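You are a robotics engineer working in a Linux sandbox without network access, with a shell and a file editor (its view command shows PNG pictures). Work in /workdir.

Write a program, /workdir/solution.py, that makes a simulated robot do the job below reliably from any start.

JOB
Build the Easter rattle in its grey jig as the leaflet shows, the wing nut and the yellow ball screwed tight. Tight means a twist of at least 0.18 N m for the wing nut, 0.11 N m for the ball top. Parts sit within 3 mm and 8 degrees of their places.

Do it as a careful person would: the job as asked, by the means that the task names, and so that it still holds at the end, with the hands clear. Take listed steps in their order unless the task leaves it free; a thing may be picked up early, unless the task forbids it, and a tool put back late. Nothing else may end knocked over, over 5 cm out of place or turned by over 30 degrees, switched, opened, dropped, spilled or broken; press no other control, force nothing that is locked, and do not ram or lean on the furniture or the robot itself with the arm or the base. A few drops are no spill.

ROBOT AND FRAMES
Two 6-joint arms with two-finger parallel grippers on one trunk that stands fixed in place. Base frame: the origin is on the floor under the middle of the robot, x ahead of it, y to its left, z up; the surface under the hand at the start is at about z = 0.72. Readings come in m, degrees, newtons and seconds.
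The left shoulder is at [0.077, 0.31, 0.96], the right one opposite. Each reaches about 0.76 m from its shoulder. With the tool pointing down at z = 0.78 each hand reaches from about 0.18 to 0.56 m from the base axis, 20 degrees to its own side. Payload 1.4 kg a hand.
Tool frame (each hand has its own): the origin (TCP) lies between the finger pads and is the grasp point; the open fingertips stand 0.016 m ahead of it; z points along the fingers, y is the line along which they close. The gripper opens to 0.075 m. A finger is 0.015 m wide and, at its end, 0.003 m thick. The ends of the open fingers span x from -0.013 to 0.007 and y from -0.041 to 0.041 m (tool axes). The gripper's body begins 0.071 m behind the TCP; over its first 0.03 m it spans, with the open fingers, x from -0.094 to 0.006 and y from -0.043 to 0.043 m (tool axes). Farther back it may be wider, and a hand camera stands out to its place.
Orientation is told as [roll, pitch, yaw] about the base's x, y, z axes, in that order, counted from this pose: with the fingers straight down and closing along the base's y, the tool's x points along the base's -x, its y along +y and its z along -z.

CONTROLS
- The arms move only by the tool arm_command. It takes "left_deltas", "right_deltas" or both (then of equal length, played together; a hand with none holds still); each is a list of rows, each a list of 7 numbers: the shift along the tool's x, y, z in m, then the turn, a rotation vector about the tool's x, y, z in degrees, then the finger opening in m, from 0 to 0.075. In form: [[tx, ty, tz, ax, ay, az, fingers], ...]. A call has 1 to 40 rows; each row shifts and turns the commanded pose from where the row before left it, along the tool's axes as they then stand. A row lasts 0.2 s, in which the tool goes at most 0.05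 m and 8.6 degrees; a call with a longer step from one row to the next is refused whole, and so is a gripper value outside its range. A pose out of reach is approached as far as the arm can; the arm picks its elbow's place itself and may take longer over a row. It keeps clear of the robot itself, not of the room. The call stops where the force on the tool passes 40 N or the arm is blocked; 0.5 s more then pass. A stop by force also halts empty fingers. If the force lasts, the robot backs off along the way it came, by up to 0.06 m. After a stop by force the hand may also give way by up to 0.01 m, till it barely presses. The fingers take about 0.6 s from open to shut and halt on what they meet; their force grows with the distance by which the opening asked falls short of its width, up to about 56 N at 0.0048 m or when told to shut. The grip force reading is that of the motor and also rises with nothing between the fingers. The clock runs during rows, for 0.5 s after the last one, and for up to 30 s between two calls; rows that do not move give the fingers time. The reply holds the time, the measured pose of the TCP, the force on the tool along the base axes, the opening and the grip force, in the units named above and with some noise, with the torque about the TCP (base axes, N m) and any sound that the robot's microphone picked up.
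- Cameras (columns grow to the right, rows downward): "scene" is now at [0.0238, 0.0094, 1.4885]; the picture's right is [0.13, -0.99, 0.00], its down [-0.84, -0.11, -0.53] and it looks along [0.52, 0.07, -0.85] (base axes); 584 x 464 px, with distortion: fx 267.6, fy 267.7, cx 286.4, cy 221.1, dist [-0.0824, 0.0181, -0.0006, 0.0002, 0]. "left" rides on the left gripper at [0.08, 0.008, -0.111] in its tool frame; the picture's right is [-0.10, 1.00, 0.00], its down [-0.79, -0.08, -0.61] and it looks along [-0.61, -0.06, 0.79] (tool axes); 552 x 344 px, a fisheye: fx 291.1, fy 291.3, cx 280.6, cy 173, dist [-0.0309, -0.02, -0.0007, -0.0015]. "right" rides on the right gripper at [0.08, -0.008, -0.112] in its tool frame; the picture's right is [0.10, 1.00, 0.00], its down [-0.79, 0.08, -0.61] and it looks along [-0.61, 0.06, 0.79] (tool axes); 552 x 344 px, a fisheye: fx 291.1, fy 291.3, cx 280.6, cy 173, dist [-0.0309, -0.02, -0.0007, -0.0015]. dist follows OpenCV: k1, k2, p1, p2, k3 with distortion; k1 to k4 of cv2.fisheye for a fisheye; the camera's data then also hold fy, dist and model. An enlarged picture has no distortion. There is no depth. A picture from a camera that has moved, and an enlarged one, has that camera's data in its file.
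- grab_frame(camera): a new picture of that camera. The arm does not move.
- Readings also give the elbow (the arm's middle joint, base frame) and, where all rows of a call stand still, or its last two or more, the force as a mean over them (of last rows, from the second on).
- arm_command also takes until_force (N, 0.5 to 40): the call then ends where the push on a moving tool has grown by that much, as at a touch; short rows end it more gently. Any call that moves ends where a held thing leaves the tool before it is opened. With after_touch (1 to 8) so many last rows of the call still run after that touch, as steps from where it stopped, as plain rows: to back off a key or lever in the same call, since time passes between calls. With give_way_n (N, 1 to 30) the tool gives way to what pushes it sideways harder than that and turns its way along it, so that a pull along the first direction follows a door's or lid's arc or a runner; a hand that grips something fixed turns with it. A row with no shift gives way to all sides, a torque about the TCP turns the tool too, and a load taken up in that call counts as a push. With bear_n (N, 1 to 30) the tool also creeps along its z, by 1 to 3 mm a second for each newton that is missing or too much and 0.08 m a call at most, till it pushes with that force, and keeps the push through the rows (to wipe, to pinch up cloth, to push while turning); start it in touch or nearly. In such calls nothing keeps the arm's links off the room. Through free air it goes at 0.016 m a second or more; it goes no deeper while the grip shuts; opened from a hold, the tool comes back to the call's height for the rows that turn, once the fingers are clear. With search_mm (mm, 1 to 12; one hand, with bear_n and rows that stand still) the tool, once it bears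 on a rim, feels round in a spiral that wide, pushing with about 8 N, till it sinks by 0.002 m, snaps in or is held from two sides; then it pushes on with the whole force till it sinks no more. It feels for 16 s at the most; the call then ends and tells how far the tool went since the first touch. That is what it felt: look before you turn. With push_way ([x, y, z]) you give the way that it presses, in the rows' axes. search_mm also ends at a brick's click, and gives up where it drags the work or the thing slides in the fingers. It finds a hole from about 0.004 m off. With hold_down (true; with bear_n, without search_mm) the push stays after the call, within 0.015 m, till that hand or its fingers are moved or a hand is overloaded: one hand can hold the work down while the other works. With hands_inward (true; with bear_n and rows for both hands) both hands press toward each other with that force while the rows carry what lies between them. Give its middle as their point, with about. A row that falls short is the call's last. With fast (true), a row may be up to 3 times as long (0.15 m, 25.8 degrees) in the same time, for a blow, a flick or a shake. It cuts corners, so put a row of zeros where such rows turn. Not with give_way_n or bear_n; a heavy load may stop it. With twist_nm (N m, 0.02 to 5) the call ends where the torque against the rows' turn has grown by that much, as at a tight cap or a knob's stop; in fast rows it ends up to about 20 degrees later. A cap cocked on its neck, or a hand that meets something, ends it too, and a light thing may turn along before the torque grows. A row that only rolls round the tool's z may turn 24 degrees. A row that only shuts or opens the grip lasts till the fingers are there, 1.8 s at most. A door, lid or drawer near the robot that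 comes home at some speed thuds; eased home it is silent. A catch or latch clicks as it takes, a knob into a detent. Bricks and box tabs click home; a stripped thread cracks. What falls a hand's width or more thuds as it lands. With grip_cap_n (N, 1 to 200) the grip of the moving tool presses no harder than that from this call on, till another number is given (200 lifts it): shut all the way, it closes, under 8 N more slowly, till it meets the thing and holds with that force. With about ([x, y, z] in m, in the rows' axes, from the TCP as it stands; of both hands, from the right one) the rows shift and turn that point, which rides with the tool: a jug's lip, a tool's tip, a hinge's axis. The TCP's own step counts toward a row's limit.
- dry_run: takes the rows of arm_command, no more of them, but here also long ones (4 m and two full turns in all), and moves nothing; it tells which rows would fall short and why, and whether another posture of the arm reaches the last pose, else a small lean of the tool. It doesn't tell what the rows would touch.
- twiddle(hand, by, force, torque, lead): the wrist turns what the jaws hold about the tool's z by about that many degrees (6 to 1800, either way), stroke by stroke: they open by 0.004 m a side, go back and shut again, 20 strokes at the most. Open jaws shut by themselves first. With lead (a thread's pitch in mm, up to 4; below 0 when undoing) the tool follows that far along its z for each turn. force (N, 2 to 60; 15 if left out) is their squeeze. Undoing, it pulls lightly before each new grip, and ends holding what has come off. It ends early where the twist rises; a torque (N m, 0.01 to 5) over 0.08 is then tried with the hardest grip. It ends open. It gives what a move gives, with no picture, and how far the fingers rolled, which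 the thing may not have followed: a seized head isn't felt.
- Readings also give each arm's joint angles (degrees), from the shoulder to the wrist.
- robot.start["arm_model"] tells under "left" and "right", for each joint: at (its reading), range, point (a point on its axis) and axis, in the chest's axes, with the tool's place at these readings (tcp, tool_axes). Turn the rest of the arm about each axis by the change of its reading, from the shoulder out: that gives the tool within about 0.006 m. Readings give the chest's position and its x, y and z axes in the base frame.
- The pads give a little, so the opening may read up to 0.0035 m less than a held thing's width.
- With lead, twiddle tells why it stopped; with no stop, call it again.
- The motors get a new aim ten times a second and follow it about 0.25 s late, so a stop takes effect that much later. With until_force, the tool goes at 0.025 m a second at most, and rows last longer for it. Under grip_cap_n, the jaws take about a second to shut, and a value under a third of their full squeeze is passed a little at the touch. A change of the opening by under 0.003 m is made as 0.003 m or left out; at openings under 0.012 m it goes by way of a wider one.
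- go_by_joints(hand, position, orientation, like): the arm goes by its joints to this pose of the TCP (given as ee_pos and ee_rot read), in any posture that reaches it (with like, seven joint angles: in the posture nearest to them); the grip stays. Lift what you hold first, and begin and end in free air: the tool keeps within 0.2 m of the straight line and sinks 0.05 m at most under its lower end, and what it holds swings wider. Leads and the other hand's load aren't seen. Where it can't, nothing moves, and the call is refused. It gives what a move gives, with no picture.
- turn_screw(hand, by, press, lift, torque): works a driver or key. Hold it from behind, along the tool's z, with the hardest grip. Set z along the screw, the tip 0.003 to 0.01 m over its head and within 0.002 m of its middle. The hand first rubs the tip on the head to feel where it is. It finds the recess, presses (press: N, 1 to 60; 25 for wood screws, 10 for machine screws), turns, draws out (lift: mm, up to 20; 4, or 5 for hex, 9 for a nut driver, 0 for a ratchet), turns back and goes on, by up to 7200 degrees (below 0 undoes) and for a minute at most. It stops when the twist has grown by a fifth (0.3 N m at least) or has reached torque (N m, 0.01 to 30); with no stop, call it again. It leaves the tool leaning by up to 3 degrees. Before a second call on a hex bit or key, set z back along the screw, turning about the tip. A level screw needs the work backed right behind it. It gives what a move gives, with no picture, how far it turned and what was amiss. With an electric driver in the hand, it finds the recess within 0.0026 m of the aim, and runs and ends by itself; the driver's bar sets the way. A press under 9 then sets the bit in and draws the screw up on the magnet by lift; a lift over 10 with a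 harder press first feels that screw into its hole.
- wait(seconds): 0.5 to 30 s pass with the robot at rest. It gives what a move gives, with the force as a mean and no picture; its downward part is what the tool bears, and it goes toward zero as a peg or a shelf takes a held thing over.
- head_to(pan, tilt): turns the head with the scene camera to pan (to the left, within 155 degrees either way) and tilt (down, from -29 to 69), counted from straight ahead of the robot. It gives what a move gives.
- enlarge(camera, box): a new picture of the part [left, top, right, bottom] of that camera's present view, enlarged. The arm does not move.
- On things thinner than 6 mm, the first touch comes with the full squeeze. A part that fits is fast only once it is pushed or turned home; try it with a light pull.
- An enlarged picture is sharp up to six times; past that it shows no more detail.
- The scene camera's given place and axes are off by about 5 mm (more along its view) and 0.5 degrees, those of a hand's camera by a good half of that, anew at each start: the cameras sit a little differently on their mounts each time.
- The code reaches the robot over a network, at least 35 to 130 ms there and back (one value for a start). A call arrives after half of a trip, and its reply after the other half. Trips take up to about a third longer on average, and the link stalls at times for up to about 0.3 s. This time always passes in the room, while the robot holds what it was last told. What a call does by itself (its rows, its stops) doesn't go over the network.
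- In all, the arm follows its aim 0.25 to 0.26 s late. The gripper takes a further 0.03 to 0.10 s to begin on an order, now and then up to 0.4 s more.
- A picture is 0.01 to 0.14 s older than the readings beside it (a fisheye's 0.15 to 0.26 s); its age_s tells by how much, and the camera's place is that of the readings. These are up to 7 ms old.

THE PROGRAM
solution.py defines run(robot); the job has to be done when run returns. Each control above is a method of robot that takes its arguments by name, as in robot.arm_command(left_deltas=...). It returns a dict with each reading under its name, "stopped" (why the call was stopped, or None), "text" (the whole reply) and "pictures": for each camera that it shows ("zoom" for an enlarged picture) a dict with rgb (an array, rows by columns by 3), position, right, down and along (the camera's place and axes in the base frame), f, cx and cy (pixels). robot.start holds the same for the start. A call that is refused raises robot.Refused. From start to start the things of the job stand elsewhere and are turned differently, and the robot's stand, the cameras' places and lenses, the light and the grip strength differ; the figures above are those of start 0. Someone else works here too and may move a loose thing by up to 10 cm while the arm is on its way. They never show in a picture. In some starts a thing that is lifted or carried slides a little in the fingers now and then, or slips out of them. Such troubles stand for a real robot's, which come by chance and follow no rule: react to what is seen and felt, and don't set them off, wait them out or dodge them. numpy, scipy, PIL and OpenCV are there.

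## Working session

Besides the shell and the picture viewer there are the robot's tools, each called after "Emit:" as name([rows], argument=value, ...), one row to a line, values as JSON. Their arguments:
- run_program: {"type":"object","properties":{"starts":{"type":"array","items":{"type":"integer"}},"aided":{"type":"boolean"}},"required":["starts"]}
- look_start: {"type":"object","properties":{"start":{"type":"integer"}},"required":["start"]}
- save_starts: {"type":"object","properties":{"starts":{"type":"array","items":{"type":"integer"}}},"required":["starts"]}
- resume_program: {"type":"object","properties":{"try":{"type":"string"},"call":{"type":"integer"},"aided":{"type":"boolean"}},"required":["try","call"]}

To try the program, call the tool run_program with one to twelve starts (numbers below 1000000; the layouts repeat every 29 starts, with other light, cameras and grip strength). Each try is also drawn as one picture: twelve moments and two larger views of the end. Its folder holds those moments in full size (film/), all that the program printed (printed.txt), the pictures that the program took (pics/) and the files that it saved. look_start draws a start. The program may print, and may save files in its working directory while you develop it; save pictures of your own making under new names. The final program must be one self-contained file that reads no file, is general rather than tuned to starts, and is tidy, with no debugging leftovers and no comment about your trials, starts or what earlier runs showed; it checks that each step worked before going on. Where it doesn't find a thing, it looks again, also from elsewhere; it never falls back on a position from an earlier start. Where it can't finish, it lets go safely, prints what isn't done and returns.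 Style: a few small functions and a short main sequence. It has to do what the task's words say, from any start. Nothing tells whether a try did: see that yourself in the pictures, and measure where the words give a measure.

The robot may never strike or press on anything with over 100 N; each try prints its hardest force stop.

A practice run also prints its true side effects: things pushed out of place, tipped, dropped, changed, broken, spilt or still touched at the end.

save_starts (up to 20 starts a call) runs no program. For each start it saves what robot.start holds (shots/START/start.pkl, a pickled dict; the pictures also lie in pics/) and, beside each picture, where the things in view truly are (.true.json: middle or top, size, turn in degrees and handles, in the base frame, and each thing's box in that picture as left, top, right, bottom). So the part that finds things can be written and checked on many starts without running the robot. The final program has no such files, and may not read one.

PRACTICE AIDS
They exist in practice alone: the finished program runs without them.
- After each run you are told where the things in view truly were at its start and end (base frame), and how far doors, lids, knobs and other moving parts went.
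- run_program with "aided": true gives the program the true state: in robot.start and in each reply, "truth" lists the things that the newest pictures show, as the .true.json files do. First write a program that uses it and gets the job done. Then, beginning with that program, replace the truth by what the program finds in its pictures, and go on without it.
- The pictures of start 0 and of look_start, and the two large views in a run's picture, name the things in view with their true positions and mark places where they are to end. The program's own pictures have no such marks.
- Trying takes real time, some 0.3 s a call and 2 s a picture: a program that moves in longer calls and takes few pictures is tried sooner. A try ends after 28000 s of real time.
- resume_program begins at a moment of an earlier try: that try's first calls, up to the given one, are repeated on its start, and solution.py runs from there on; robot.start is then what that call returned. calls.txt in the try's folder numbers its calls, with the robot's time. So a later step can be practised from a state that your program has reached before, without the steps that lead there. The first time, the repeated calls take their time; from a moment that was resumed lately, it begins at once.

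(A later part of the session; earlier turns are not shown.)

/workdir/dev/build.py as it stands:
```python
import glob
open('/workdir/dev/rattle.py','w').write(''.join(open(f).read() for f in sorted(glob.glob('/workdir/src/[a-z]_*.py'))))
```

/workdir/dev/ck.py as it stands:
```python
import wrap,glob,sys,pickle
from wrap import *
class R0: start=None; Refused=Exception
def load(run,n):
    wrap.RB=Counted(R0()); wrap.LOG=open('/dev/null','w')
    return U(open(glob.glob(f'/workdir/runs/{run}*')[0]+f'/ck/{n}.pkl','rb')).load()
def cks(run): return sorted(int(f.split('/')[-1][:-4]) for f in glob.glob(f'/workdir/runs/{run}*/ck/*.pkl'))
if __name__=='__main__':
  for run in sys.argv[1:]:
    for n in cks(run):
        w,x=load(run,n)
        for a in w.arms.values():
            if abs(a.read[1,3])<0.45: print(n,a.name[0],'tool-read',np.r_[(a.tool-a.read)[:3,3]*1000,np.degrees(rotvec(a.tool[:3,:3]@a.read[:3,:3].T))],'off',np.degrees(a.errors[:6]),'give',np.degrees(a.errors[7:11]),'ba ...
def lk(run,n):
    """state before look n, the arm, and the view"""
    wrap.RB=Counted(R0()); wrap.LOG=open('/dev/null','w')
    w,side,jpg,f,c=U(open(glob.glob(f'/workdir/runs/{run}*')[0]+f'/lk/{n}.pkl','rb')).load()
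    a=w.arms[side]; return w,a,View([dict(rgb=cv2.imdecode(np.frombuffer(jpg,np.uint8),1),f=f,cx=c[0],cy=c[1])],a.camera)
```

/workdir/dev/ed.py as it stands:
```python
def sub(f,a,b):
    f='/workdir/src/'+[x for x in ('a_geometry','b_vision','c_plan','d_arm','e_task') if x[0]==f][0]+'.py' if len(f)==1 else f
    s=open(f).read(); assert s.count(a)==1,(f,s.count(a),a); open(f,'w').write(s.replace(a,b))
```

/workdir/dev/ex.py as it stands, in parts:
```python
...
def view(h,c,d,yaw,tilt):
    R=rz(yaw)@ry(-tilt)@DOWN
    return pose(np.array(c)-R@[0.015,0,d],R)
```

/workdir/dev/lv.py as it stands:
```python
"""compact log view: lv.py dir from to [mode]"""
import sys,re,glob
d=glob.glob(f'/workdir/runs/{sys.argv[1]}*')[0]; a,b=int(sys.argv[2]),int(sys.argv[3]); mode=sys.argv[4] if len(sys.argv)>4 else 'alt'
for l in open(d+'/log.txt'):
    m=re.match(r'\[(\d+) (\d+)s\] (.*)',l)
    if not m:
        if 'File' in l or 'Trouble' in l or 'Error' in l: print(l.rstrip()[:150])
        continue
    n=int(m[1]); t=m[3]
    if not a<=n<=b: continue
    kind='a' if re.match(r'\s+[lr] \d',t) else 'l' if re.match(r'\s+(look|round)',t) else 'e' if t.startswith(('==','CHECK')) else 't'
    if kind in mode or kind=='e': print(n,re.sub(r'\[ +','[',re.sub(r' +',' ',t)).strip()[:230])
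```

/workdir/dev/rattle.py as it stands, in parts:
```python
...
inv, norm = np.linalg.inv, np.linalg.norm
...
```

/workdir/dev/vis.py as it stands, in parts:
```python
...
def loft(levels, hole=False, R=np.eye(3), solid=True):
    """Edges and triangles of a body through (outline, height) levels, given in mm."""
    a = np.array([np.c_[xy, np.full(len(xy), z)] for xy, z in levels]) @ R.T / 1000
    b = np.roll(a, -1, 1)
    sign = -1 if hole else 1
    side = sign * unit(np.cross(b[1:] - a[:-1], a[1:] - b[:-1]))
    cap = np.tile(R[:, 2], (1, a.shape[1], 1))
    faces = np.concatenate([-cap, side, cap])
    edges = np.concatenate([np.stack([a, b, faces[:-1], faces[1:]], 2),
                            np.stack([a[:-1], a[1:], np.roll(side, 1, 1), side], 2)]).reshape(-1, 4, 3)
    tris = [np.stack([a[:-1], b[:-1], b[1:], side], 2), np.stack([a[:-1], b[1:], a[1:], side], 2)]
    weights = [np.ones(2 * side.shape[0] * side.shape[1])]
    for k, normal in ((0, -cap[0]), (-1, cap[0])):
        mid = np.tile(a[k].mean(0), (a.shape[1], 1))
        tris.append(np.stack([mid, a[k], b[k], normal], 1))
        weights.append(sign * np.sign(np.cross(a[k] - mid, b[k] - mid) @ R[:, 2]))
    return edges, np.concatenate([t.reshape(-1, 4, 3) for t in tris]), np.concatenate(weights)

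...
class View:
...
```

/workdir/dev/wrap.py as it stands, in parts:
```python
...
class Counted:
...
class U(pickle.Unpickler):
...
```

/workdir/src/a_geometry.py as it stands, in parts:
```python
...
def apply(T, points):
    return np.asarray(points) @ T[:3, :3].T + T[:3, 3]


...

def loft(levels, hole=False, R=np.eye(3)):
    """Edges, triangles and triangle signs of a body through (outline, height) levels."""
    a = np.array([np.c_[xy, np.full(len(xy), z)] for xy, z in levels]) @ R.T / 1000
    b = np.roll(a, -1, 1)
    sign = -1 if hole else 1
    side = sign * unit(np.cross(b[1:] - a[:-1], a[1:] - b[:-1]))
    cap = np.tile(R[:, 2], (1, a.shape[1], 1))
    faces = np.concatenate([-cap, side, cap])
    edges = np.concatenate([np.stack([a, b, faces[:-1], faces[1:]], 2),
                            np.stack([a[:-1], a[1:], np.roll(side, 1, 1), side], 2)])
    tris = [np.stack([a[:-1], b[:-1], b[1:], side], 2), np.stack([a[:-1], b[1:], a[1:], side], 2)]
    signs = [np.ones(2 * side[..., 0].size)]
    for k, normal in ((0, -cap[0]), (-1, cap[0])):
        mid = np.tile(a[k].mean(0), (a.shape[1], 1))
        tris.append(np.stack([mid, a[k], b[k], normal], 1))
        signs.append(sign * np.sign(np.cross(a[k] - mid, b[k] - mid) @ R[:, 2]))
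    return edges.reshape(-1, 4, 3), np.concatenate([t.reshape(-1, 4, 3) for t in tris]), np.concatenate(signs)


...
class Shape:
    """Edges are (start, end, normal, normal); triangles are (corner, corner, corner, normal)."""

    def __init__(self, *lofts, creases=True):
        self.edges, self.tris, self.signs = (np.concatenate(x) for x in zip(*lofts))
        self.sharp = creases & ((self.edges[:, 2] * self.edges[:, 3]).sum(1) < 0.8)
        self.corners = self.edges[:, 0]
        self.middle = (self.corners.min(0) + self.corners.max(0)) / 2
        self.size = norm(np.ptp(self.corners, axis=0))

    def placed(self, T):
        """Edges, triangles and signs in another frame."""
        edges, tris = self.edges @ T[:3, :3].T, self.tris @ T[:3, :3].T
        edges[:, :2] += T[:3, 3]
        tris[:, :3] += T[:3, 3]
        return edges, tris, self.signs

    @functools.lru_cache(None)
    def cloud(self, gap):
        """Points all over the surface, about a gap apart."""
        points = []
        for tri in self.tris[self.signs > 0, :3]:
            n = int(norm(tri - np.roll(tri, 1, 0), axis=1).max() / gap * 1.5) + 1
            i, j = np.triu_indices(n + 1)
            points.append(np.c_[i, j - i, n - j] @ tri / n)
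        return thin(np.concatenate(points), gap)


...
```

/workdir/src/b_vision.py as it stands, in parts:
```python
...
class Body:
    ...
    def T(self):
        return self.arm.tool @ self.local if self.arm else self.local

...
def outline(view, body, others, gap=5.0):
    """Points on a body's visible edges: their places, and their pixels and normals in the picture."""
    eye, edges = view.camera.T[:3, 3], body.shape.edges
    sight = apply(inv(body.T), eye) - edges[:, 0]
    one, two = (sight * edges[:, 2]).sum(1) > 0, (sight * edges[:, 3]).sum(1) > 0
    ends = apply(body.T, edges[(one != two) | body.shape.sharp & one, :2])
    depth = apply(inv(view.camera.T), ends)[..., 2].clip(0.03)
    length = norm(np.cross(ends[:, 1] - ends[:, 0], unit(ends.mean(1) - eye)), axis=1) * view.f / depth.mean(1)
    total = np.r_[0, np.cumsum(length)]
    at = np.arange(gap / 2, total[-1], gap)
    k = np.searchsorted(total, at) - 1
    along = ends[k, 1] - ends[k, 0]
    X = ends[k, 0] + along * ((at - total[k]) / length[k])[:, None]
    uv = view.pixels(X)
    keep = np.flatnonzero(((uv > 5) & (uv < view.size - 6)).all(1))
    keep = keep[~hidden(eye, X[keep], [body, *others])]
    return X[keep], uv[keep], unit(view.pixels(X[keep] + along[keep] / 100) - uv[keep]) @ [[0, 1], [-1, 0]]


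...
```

View /tmp/m.png

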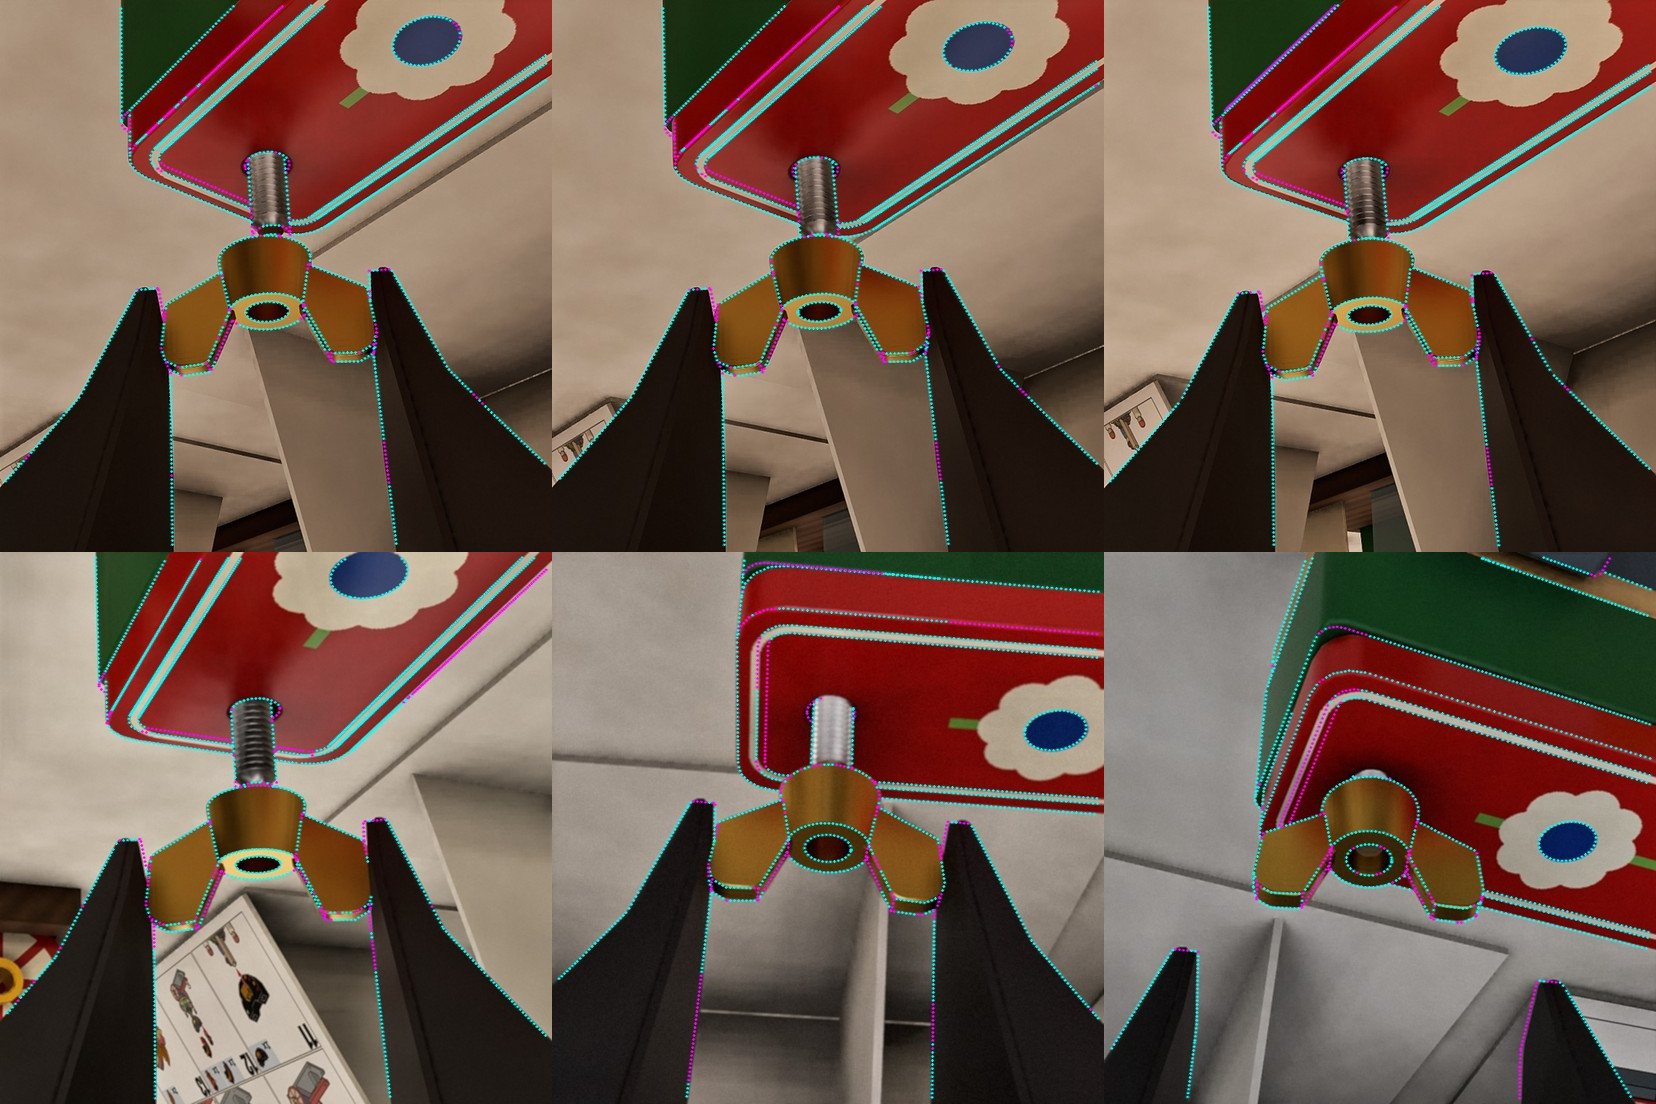

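```bash
cd /workdir; ls shots/0/pics; python - <<'E'
import json,glob
for s in (0,3,7,13):
    t=json.load(open(glob.glob(f'shots/{s}/pics/*scene*.true.json')[0]))
    t=t if isinstance(t,list) else t.get('things',t)
    if s==0: print(t[0])
    print([(x['name'],x.get('size')) for x in t])
E
sed -n 1,60p dev/ba.py | cut -c1-200
```

```text
000_left.json
000_left.png
000_left.true.json
000_right.json
000_right.png
000_right.true.json
000_scene.json
000_scene.png
000_scene.true.json
{'name': 'rattle handle', 'centre': [0.563, -0.235, 0.789], 'size': [0.022, 0.022, 0.126], 'yaw': -117.0, 'tilt': 0, 'foot_top_z': [0.726, 0.851]}
[('rattle handle', [0.022, 0.022, 0.126]), ('plain cheek', [0.2, 0.04, 0.054]), ('cog wheel', [0.042, 0.042, 0.024]), ('slotted end block', [0.06, 0.04, 0.026]), ('wooden reed', [0.13, 0.003, 0.024]), ('painted cheek', [0.2, 0.04, 0.008]), ('wing nut', [0.033, 0.014, 0.018]), ('ball top', [0.03, 0.03, 0.028]), ('cheek rest', [0.13, 0.15, 0.014]), ('rattle parts block', [0.22, 0.09, 0.03])]
[('rattle handle', [0.022, 0.022, 0.126]), ('plain cheek', [0.2, 0.04, 0.054]), ('cog wheel', [0.042, 0.042, 0.024]), ('slotted end block', [0.06, 0.04, 0.026]), ('wooden reed', [0.13, 0.003, 0.024]), ('painted cheek', [0.2, 0.04, 0.008]), ('wing nut', [0.033, 0.014, 0.018]), ('ball top', [0.03, 0.03, 0.028]), ('rooster body', [0.053, 0.096, 0.052]), ('axle block', [0.156, 0.056, 0.042]), ('cart wheel', [0.079, 0.079, 0.022]), ('cart wheel', [0.079, 0.079, 0.022]), ('rattle parts block', [0.22, 0.09, 0.03]), ('linchpin', [0.013, 0.013, 0.04]), ('wheel parts block', [0.28, 0.08, 0.022]), ('linchpin', [0.013, 0.013, 0.04])]
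[('rattle handle', [0.022, 0.022, 0.126]), ('plain cheek', [0.2, 0.04, 0.054]), ('cog wheel', [0.042, 0.042, 0.024]), ('slotted end block', [0.06, 0.04, 0.026]), ('wooden reed', [0.13, 0.003, 0.024]), ('painted cheek', [0.2, 0.04, 0.008]), ('wing nut', [0.033, 0.014, 0.018]), ('ball top', [0.03, 0.03, 0.028]), ('rattle parts block', [0.22, 0.09, 0.03]), ('cheek rest', [0.13, 0.15, 0.014])]
[('rattle handle', [0.022, 0.022, 0.126]), ('plain cheek', [0.2, 0.04, 0.054]), ('cog wheel', [0.042, 0.042, 0.024]), ('slotted end block', [0.06, 0.04, 0.026]), ('wooden reed', [0.13, 0.003, 0.024]), ('painted cheek', [0.2, 0.04, 0.008]), ('wing nut', [0.033, 0.014, 0.018]), ('ball top', [0.03, 0.03, 0.028]), ('rattle parts block', [0.22, 0.09, 0.03]), ('cart wheel', [0.079, 0.079, 0.022]), ('rooster body', [0.053, 0.096, 0.052])]
import inspect
from models import *
def defaults(fn): return {k:float(v.default) for k,v in inspect.signature(fn).parameters.items()}
def bundle(views,B,fns,dims,fixed,frees,blurs,dsig=1.5,use=None):
    """B: name->Body, dims: name->dict, frees: list of Free"""
    keys=[(n,k) for n in dims for k in dims[n] if k not in fixed.get(n,())]
    d0={n:dict(d) for n,d in dims.items()}
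    nf=6*len(frees); N=nf+len(keys)
    weight=np.r_[np.concatenate([f.weight for f in frees]),np.full(len(keys),1/dsig**2)]
    for blur in blurs:
        dE={}
        for n in dims:
            B[n].shape=fns[n](**dims[n])
        for n,k in keys: dE[n,k]=(fns[n](**{**dims[n],k:dims[n][k]+0.01}).edges[:,:2]-B[n].shape.edges[:,:2])/0.01
        rows=[]
        for vi,v in enumerate(views):
            for n,b in B.items():
                if use and not use(vi,n): continue
                if ap(inv(v.camera.T),ap(b.T,b.shape.middle))[2]<0.03: continue
                X,uv,nr,ei,part=outline(v,b,list(B.values()),index=True)
                if len(X)<5: continue
                g=pixel_jacobian(v,X,nr); J=np.zeros((len(X),N),np.float32)
                for j,f in enumerate(frees):
                    s=(b in f.bodies)-(v.camera in f.bodies)
                    if s: J[:,6*j:6*j+6]=s*np.c_[g,np.cross(X-f.pivot,g)]
                gl=g@b.T[:3,:3]
                for j,key in enumerate(keys):
                    if key[0]==n: J[:,nf+j]=((dE[key][ei,0]*(1-part)+dE[key][ei,1]*part)*gl).sum(1)
                rows.append((J,*edge_offsets(v,uv,nr,int(2.5*blur)+2)))
        J,at,clear=(np.concatenate(x) for x in zip(*rows)); J=J.astype(float)
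        moved=np.r_[np.concatenate([f.moved for f in frees]),[dims[n][k]-d0[n][k] for n,k in keys]]; d=np.zeros(N)
        for _ in range(4):
            p=clear*np.exp(-0.5*((at-(J@d)[:,None])/blur)**2); p/=(p.sum(1,keepdims=True)+0.15)*2*blur**2
            H=J.T@(J*p.sum(1)[:,None])+np.diag(weight); d=np.linalg.solve(H,J.T@(p*at).sum(1)-weight*moved)
        for f,step in zip(frees,d[:nf].reshape(-1,6)):
            for b in f.bodies: b.T=nudge(b.T,step,f.pivot)
            f.pivot,f.moved=f.pivot+step[:3],f.moved+step
        for (n,k),s in zip(keys,d[nf:]): dims[n][k]+=s
    for n in dims: B[n].shape=fns[n](**dims[n])
    sd=np.sqrt(np.diag(inv(H)))[nf:]
    for n in dims: print(n,', '.join(f'{k}={dims[n][k]:.2f}'+(f'({sd[keys.index((n,k))]:.1f})' if (n,k) in keys and sd[keys.index((n,k))]>0.15 else '') for k in dims[n]))
```

```bash
cd /workdir/dev; cat > lkv.py <<'E'
from ck import *
def lkx(run,n):
    wrap.RB=Counted(R0()); wrap.LOG=open('/dev/null','w')
    w,side,jpg,f,c=U(open(f'/workdir/runs/{run}/lk/{n}.pkl','rb')).load()
    cam=w.arms[side].camera if side else w.head
    return w,w.arms.get(side),View([dict(rgb=cv2.imdecode(np.frombuffer(jpg,np.uint8),1),f=f,cx=c[0],cy=c[1])],cam)
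if __name__=='__main__':
    ims=[]
    for spec in sys.argv[2:]:
        run,n,x,y,s=spec.split(','); x,y,s=int(x),int(y),int(s)
        w,a,v=lkx(run if '_' in run else '028_start'+run,n)
        ims.append(cv2.resize(v.rgb[y:y+s,x:x+s,::-1],(600,600),interpolation=cv2.INTER_CUBIC))
    ims=[np.uint8(255*(i/255.)**0.7) for i in ims]
    while len(ims)%3: ims.append(0*ims[0])
    cv2.imwrite(sys.argv[1],np.vstack([np.hstack(ims[k:k+3]) for k in range(0,len(ims),3)]))
E
python lkv.py /tmp/m.png 10,797,120,20,250 5,688,0,100,250 8,402,0,0,250 8,649,140,130,260 13,479,130,0,330 6,749,160,0,260
```

```text
(no output)
```

View /tmp/m.png

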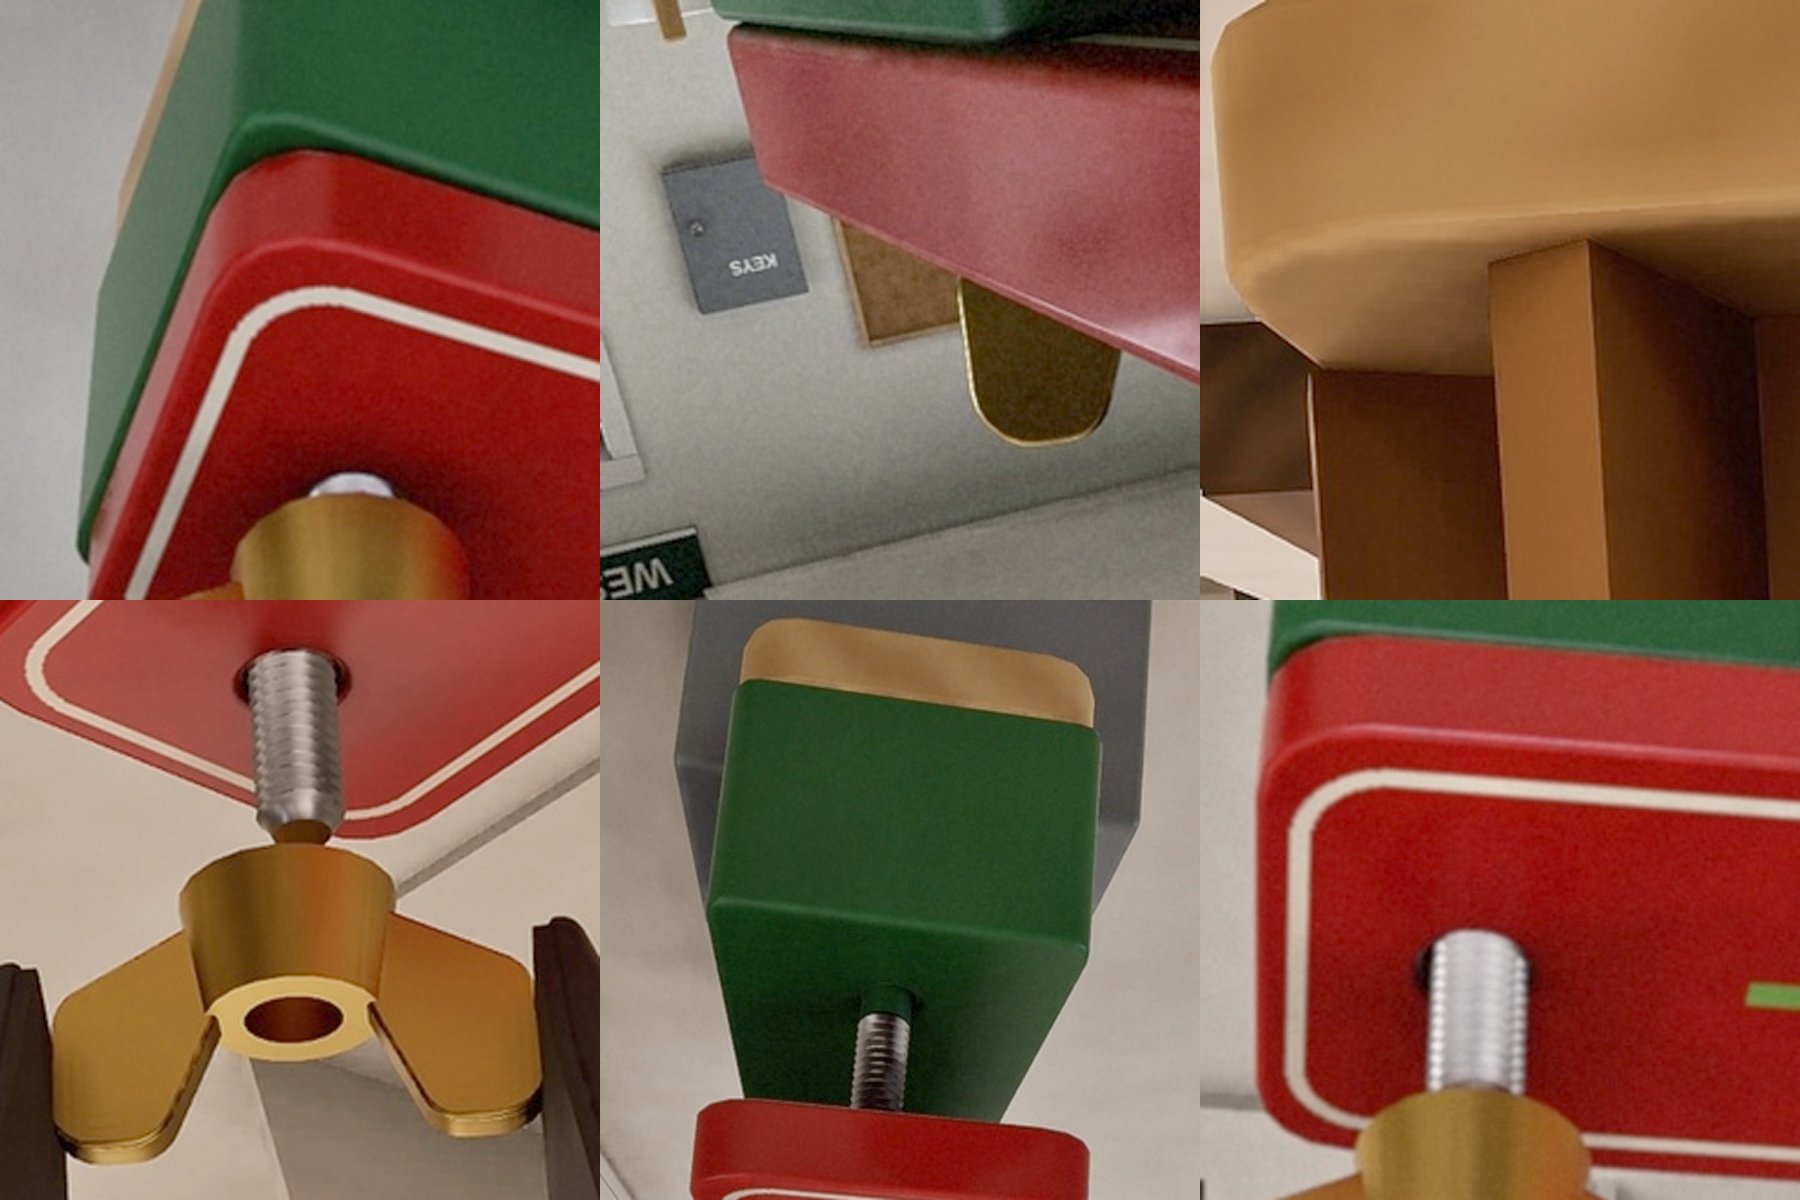

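```bash
cd /workdir/dev; cp -r ../src ../src_v028; cat > /tmp/e.py <<'E'
from ed import sub
sub('a','''def loft(levels, hole=False, R=np.eye(3)):
    """Edges, triangles and triangle signs of a body through (outline, height) levels."""''','''def loft(levels, hole=False, R=np.eye(3), rounding=0):
    """Edges, triangles and triangle signs of a body through (outline, height) levels."""''')
sub('a','''    edges = np.concatenate([np.stack([a, b, faces[:-1], faces[1:]], 2),
                            np.stack([a[:-1], a[1:], np.roll(side, 1, 1), side], 2)])''','''    edges = np.concatenate([np.stack([a, b, faces[:-1], faces[1:], (faces[:-1] + faces[1:]) * rounding / 1000], 2),
                            np.stack([a[:-1], a[1:], np.roll(side, 1, 1), side, 0 * side], 2)])''')
sub('a','return edges.reshape(-1, 4, 3), np.concatenate([t.reshape','return edges.reshape(-1, 5, 3), np.concatenate([t.reshape')
sub('a','''    """Edges are (start, end, normal, normal); triangles are (corner, corner, corner, normal)."""''','''    """Edges are (start, end, normal, normal, way from the axis of their rounding), triangles (three corners, normal)."""''')
sub('b','''    ends = apply(body.T, edges[(one != two) | body.shape.sharp & one, :2])
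''','''    n1, n2, corner = edges[:, 2], edges[:, 3], edges[:, 4]
    grazed = unit(n1 * abs(sight * n2).sum(1, keepdims=True) + n2 * abs(sight * n1).sum(1, keepdims=True))
''')
E
python - <<'E'
import re
s=open('/workdir/src/b_vision.py').read()
old=s[s.index("    eye, edges = view.camera.T[:3, 3], body.shape.edges\n"):s.index("    depth = apply(inv(view.camera.T), ends)")]
new='''    eye, (start, end, first, second, corner) = view.camera.T[:3, 3], body.shape.edges.swapaxes(0, 1)
    sight = apply(inv(body.T), eye) - start
    one, two = dot(sight, first)[:, None], dot(sight, second)[:, None]
    rim = (one > 0) != (two > 0)
    rounded = dot(corner, first)[:, None] * unit(np.where(rim, abs(two) * first + abs(one) * second, corner)) - corner
    ends = apply(body.T, np.stack([start + rounded, end + rounded], 1)[rim[:, 0] | body.shape.sharp & (one[:, 0] > 0)])
'''
open('/workdir/src/b_vision.py','w').write(s.replace(old,new))
e=open('/tmp/e.py').read(); open('/tmp/e.py','w').write(e[:e.index("sub('b'")]+'''
sub('a',"""def unit(v):""","""def dot(a, b):
    return (a * b).sum(-1)


def unit(v):""")
sub('a',"""    dot = lambda a, b: (a * b).sum(-1)\\n""","")
''')
E
PYTHONPATH=.:$PYTHONPATH python /tmp/e.py && python build.py && ls ../runs/021_start7 ../runs/020_start7 ../runs/019_start7; ls ../runs/021_start7/lk | wc -l;  ls ../runs/020_start7/lk | wc -l; python lv.py 028_start8 1185 1260 t | cut -c1-120; python lkv.py /tmp/m.png 021_start7,$(ls ../runs/021_start7/lk | sort -n | tail -3 | head -1 | cut -d. -f1),100,100,350 8,649,140,200,260 10,797,70,200,260
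```

```text
../runs/019_start7:
calls.txt
data.pkl
film.png
lk
log.txt
printed.txt
solution.py

../runs/020_start7:
calls.txt
ck
data.pkl
film.png
lk
log.txt
ov
printed.txt
solution.py

../runs/021_start7:
calls.txt
ck
data.pkl
film.png
lk
log.txt
ov
printed.txt
solution.py
48
14
1188 inspect nut 3.6 1.0 [-0.4 0.6 -3.6 -0.3 -1.9 0. ]
1188 CHECKPOINT 1188 step
1188 == screw nut
1195 inspect nut 3.9 1.0 [0.6 -0.5 -3.9 -0.9 -2.1 0. ]
1198 inspect nut 3.8 1.0 [0.8 0.5 -3.8 -1.2 -2.3 0. ]
1198 CHECKPOINT 1198 stroke
1206 inspect nut 7.2 2.2 [-1.7 0.1 -7.2 -0.9 -2. 0. ]
1206 CHECKPOINT 1206 stroke
1214 inspect nut 6.2 0.6 [0.4 -0.2 -6.2 0.4 -1.8 0. ]
1214 CHECKPOINT 1214 stroke
1221 inspect nut 7.1 1.0 [-0.6 -0.1 -7.1 -1. -1.8 -0. ]
1221 CHECKPOINT 1221 stroke
1230 inspect nut 7.3 0.8 [-0.4 -0.2 -7.3 -1.4 -1.7 0. ]
1230 CHECKPOINT 1230 stroke
1239 inspect nut 6.1 0.8 [0.1 0.5 -6.1 -0.8 -1.9 -0. ]
1239 CHECKPOINT 1239 stroke
1247 inspect nut 6.0 0.7 [-0.2 0.2 -6. -0.9 -1.9 0. ]
1247 CHECKPOINT 1247 stroke
1255 inspect nut 4.8 0.6 [0.3 0.5 -4.8 -0.5 -1.8 -0. ]
1255 CHECKPOINT 1255 stroke
```

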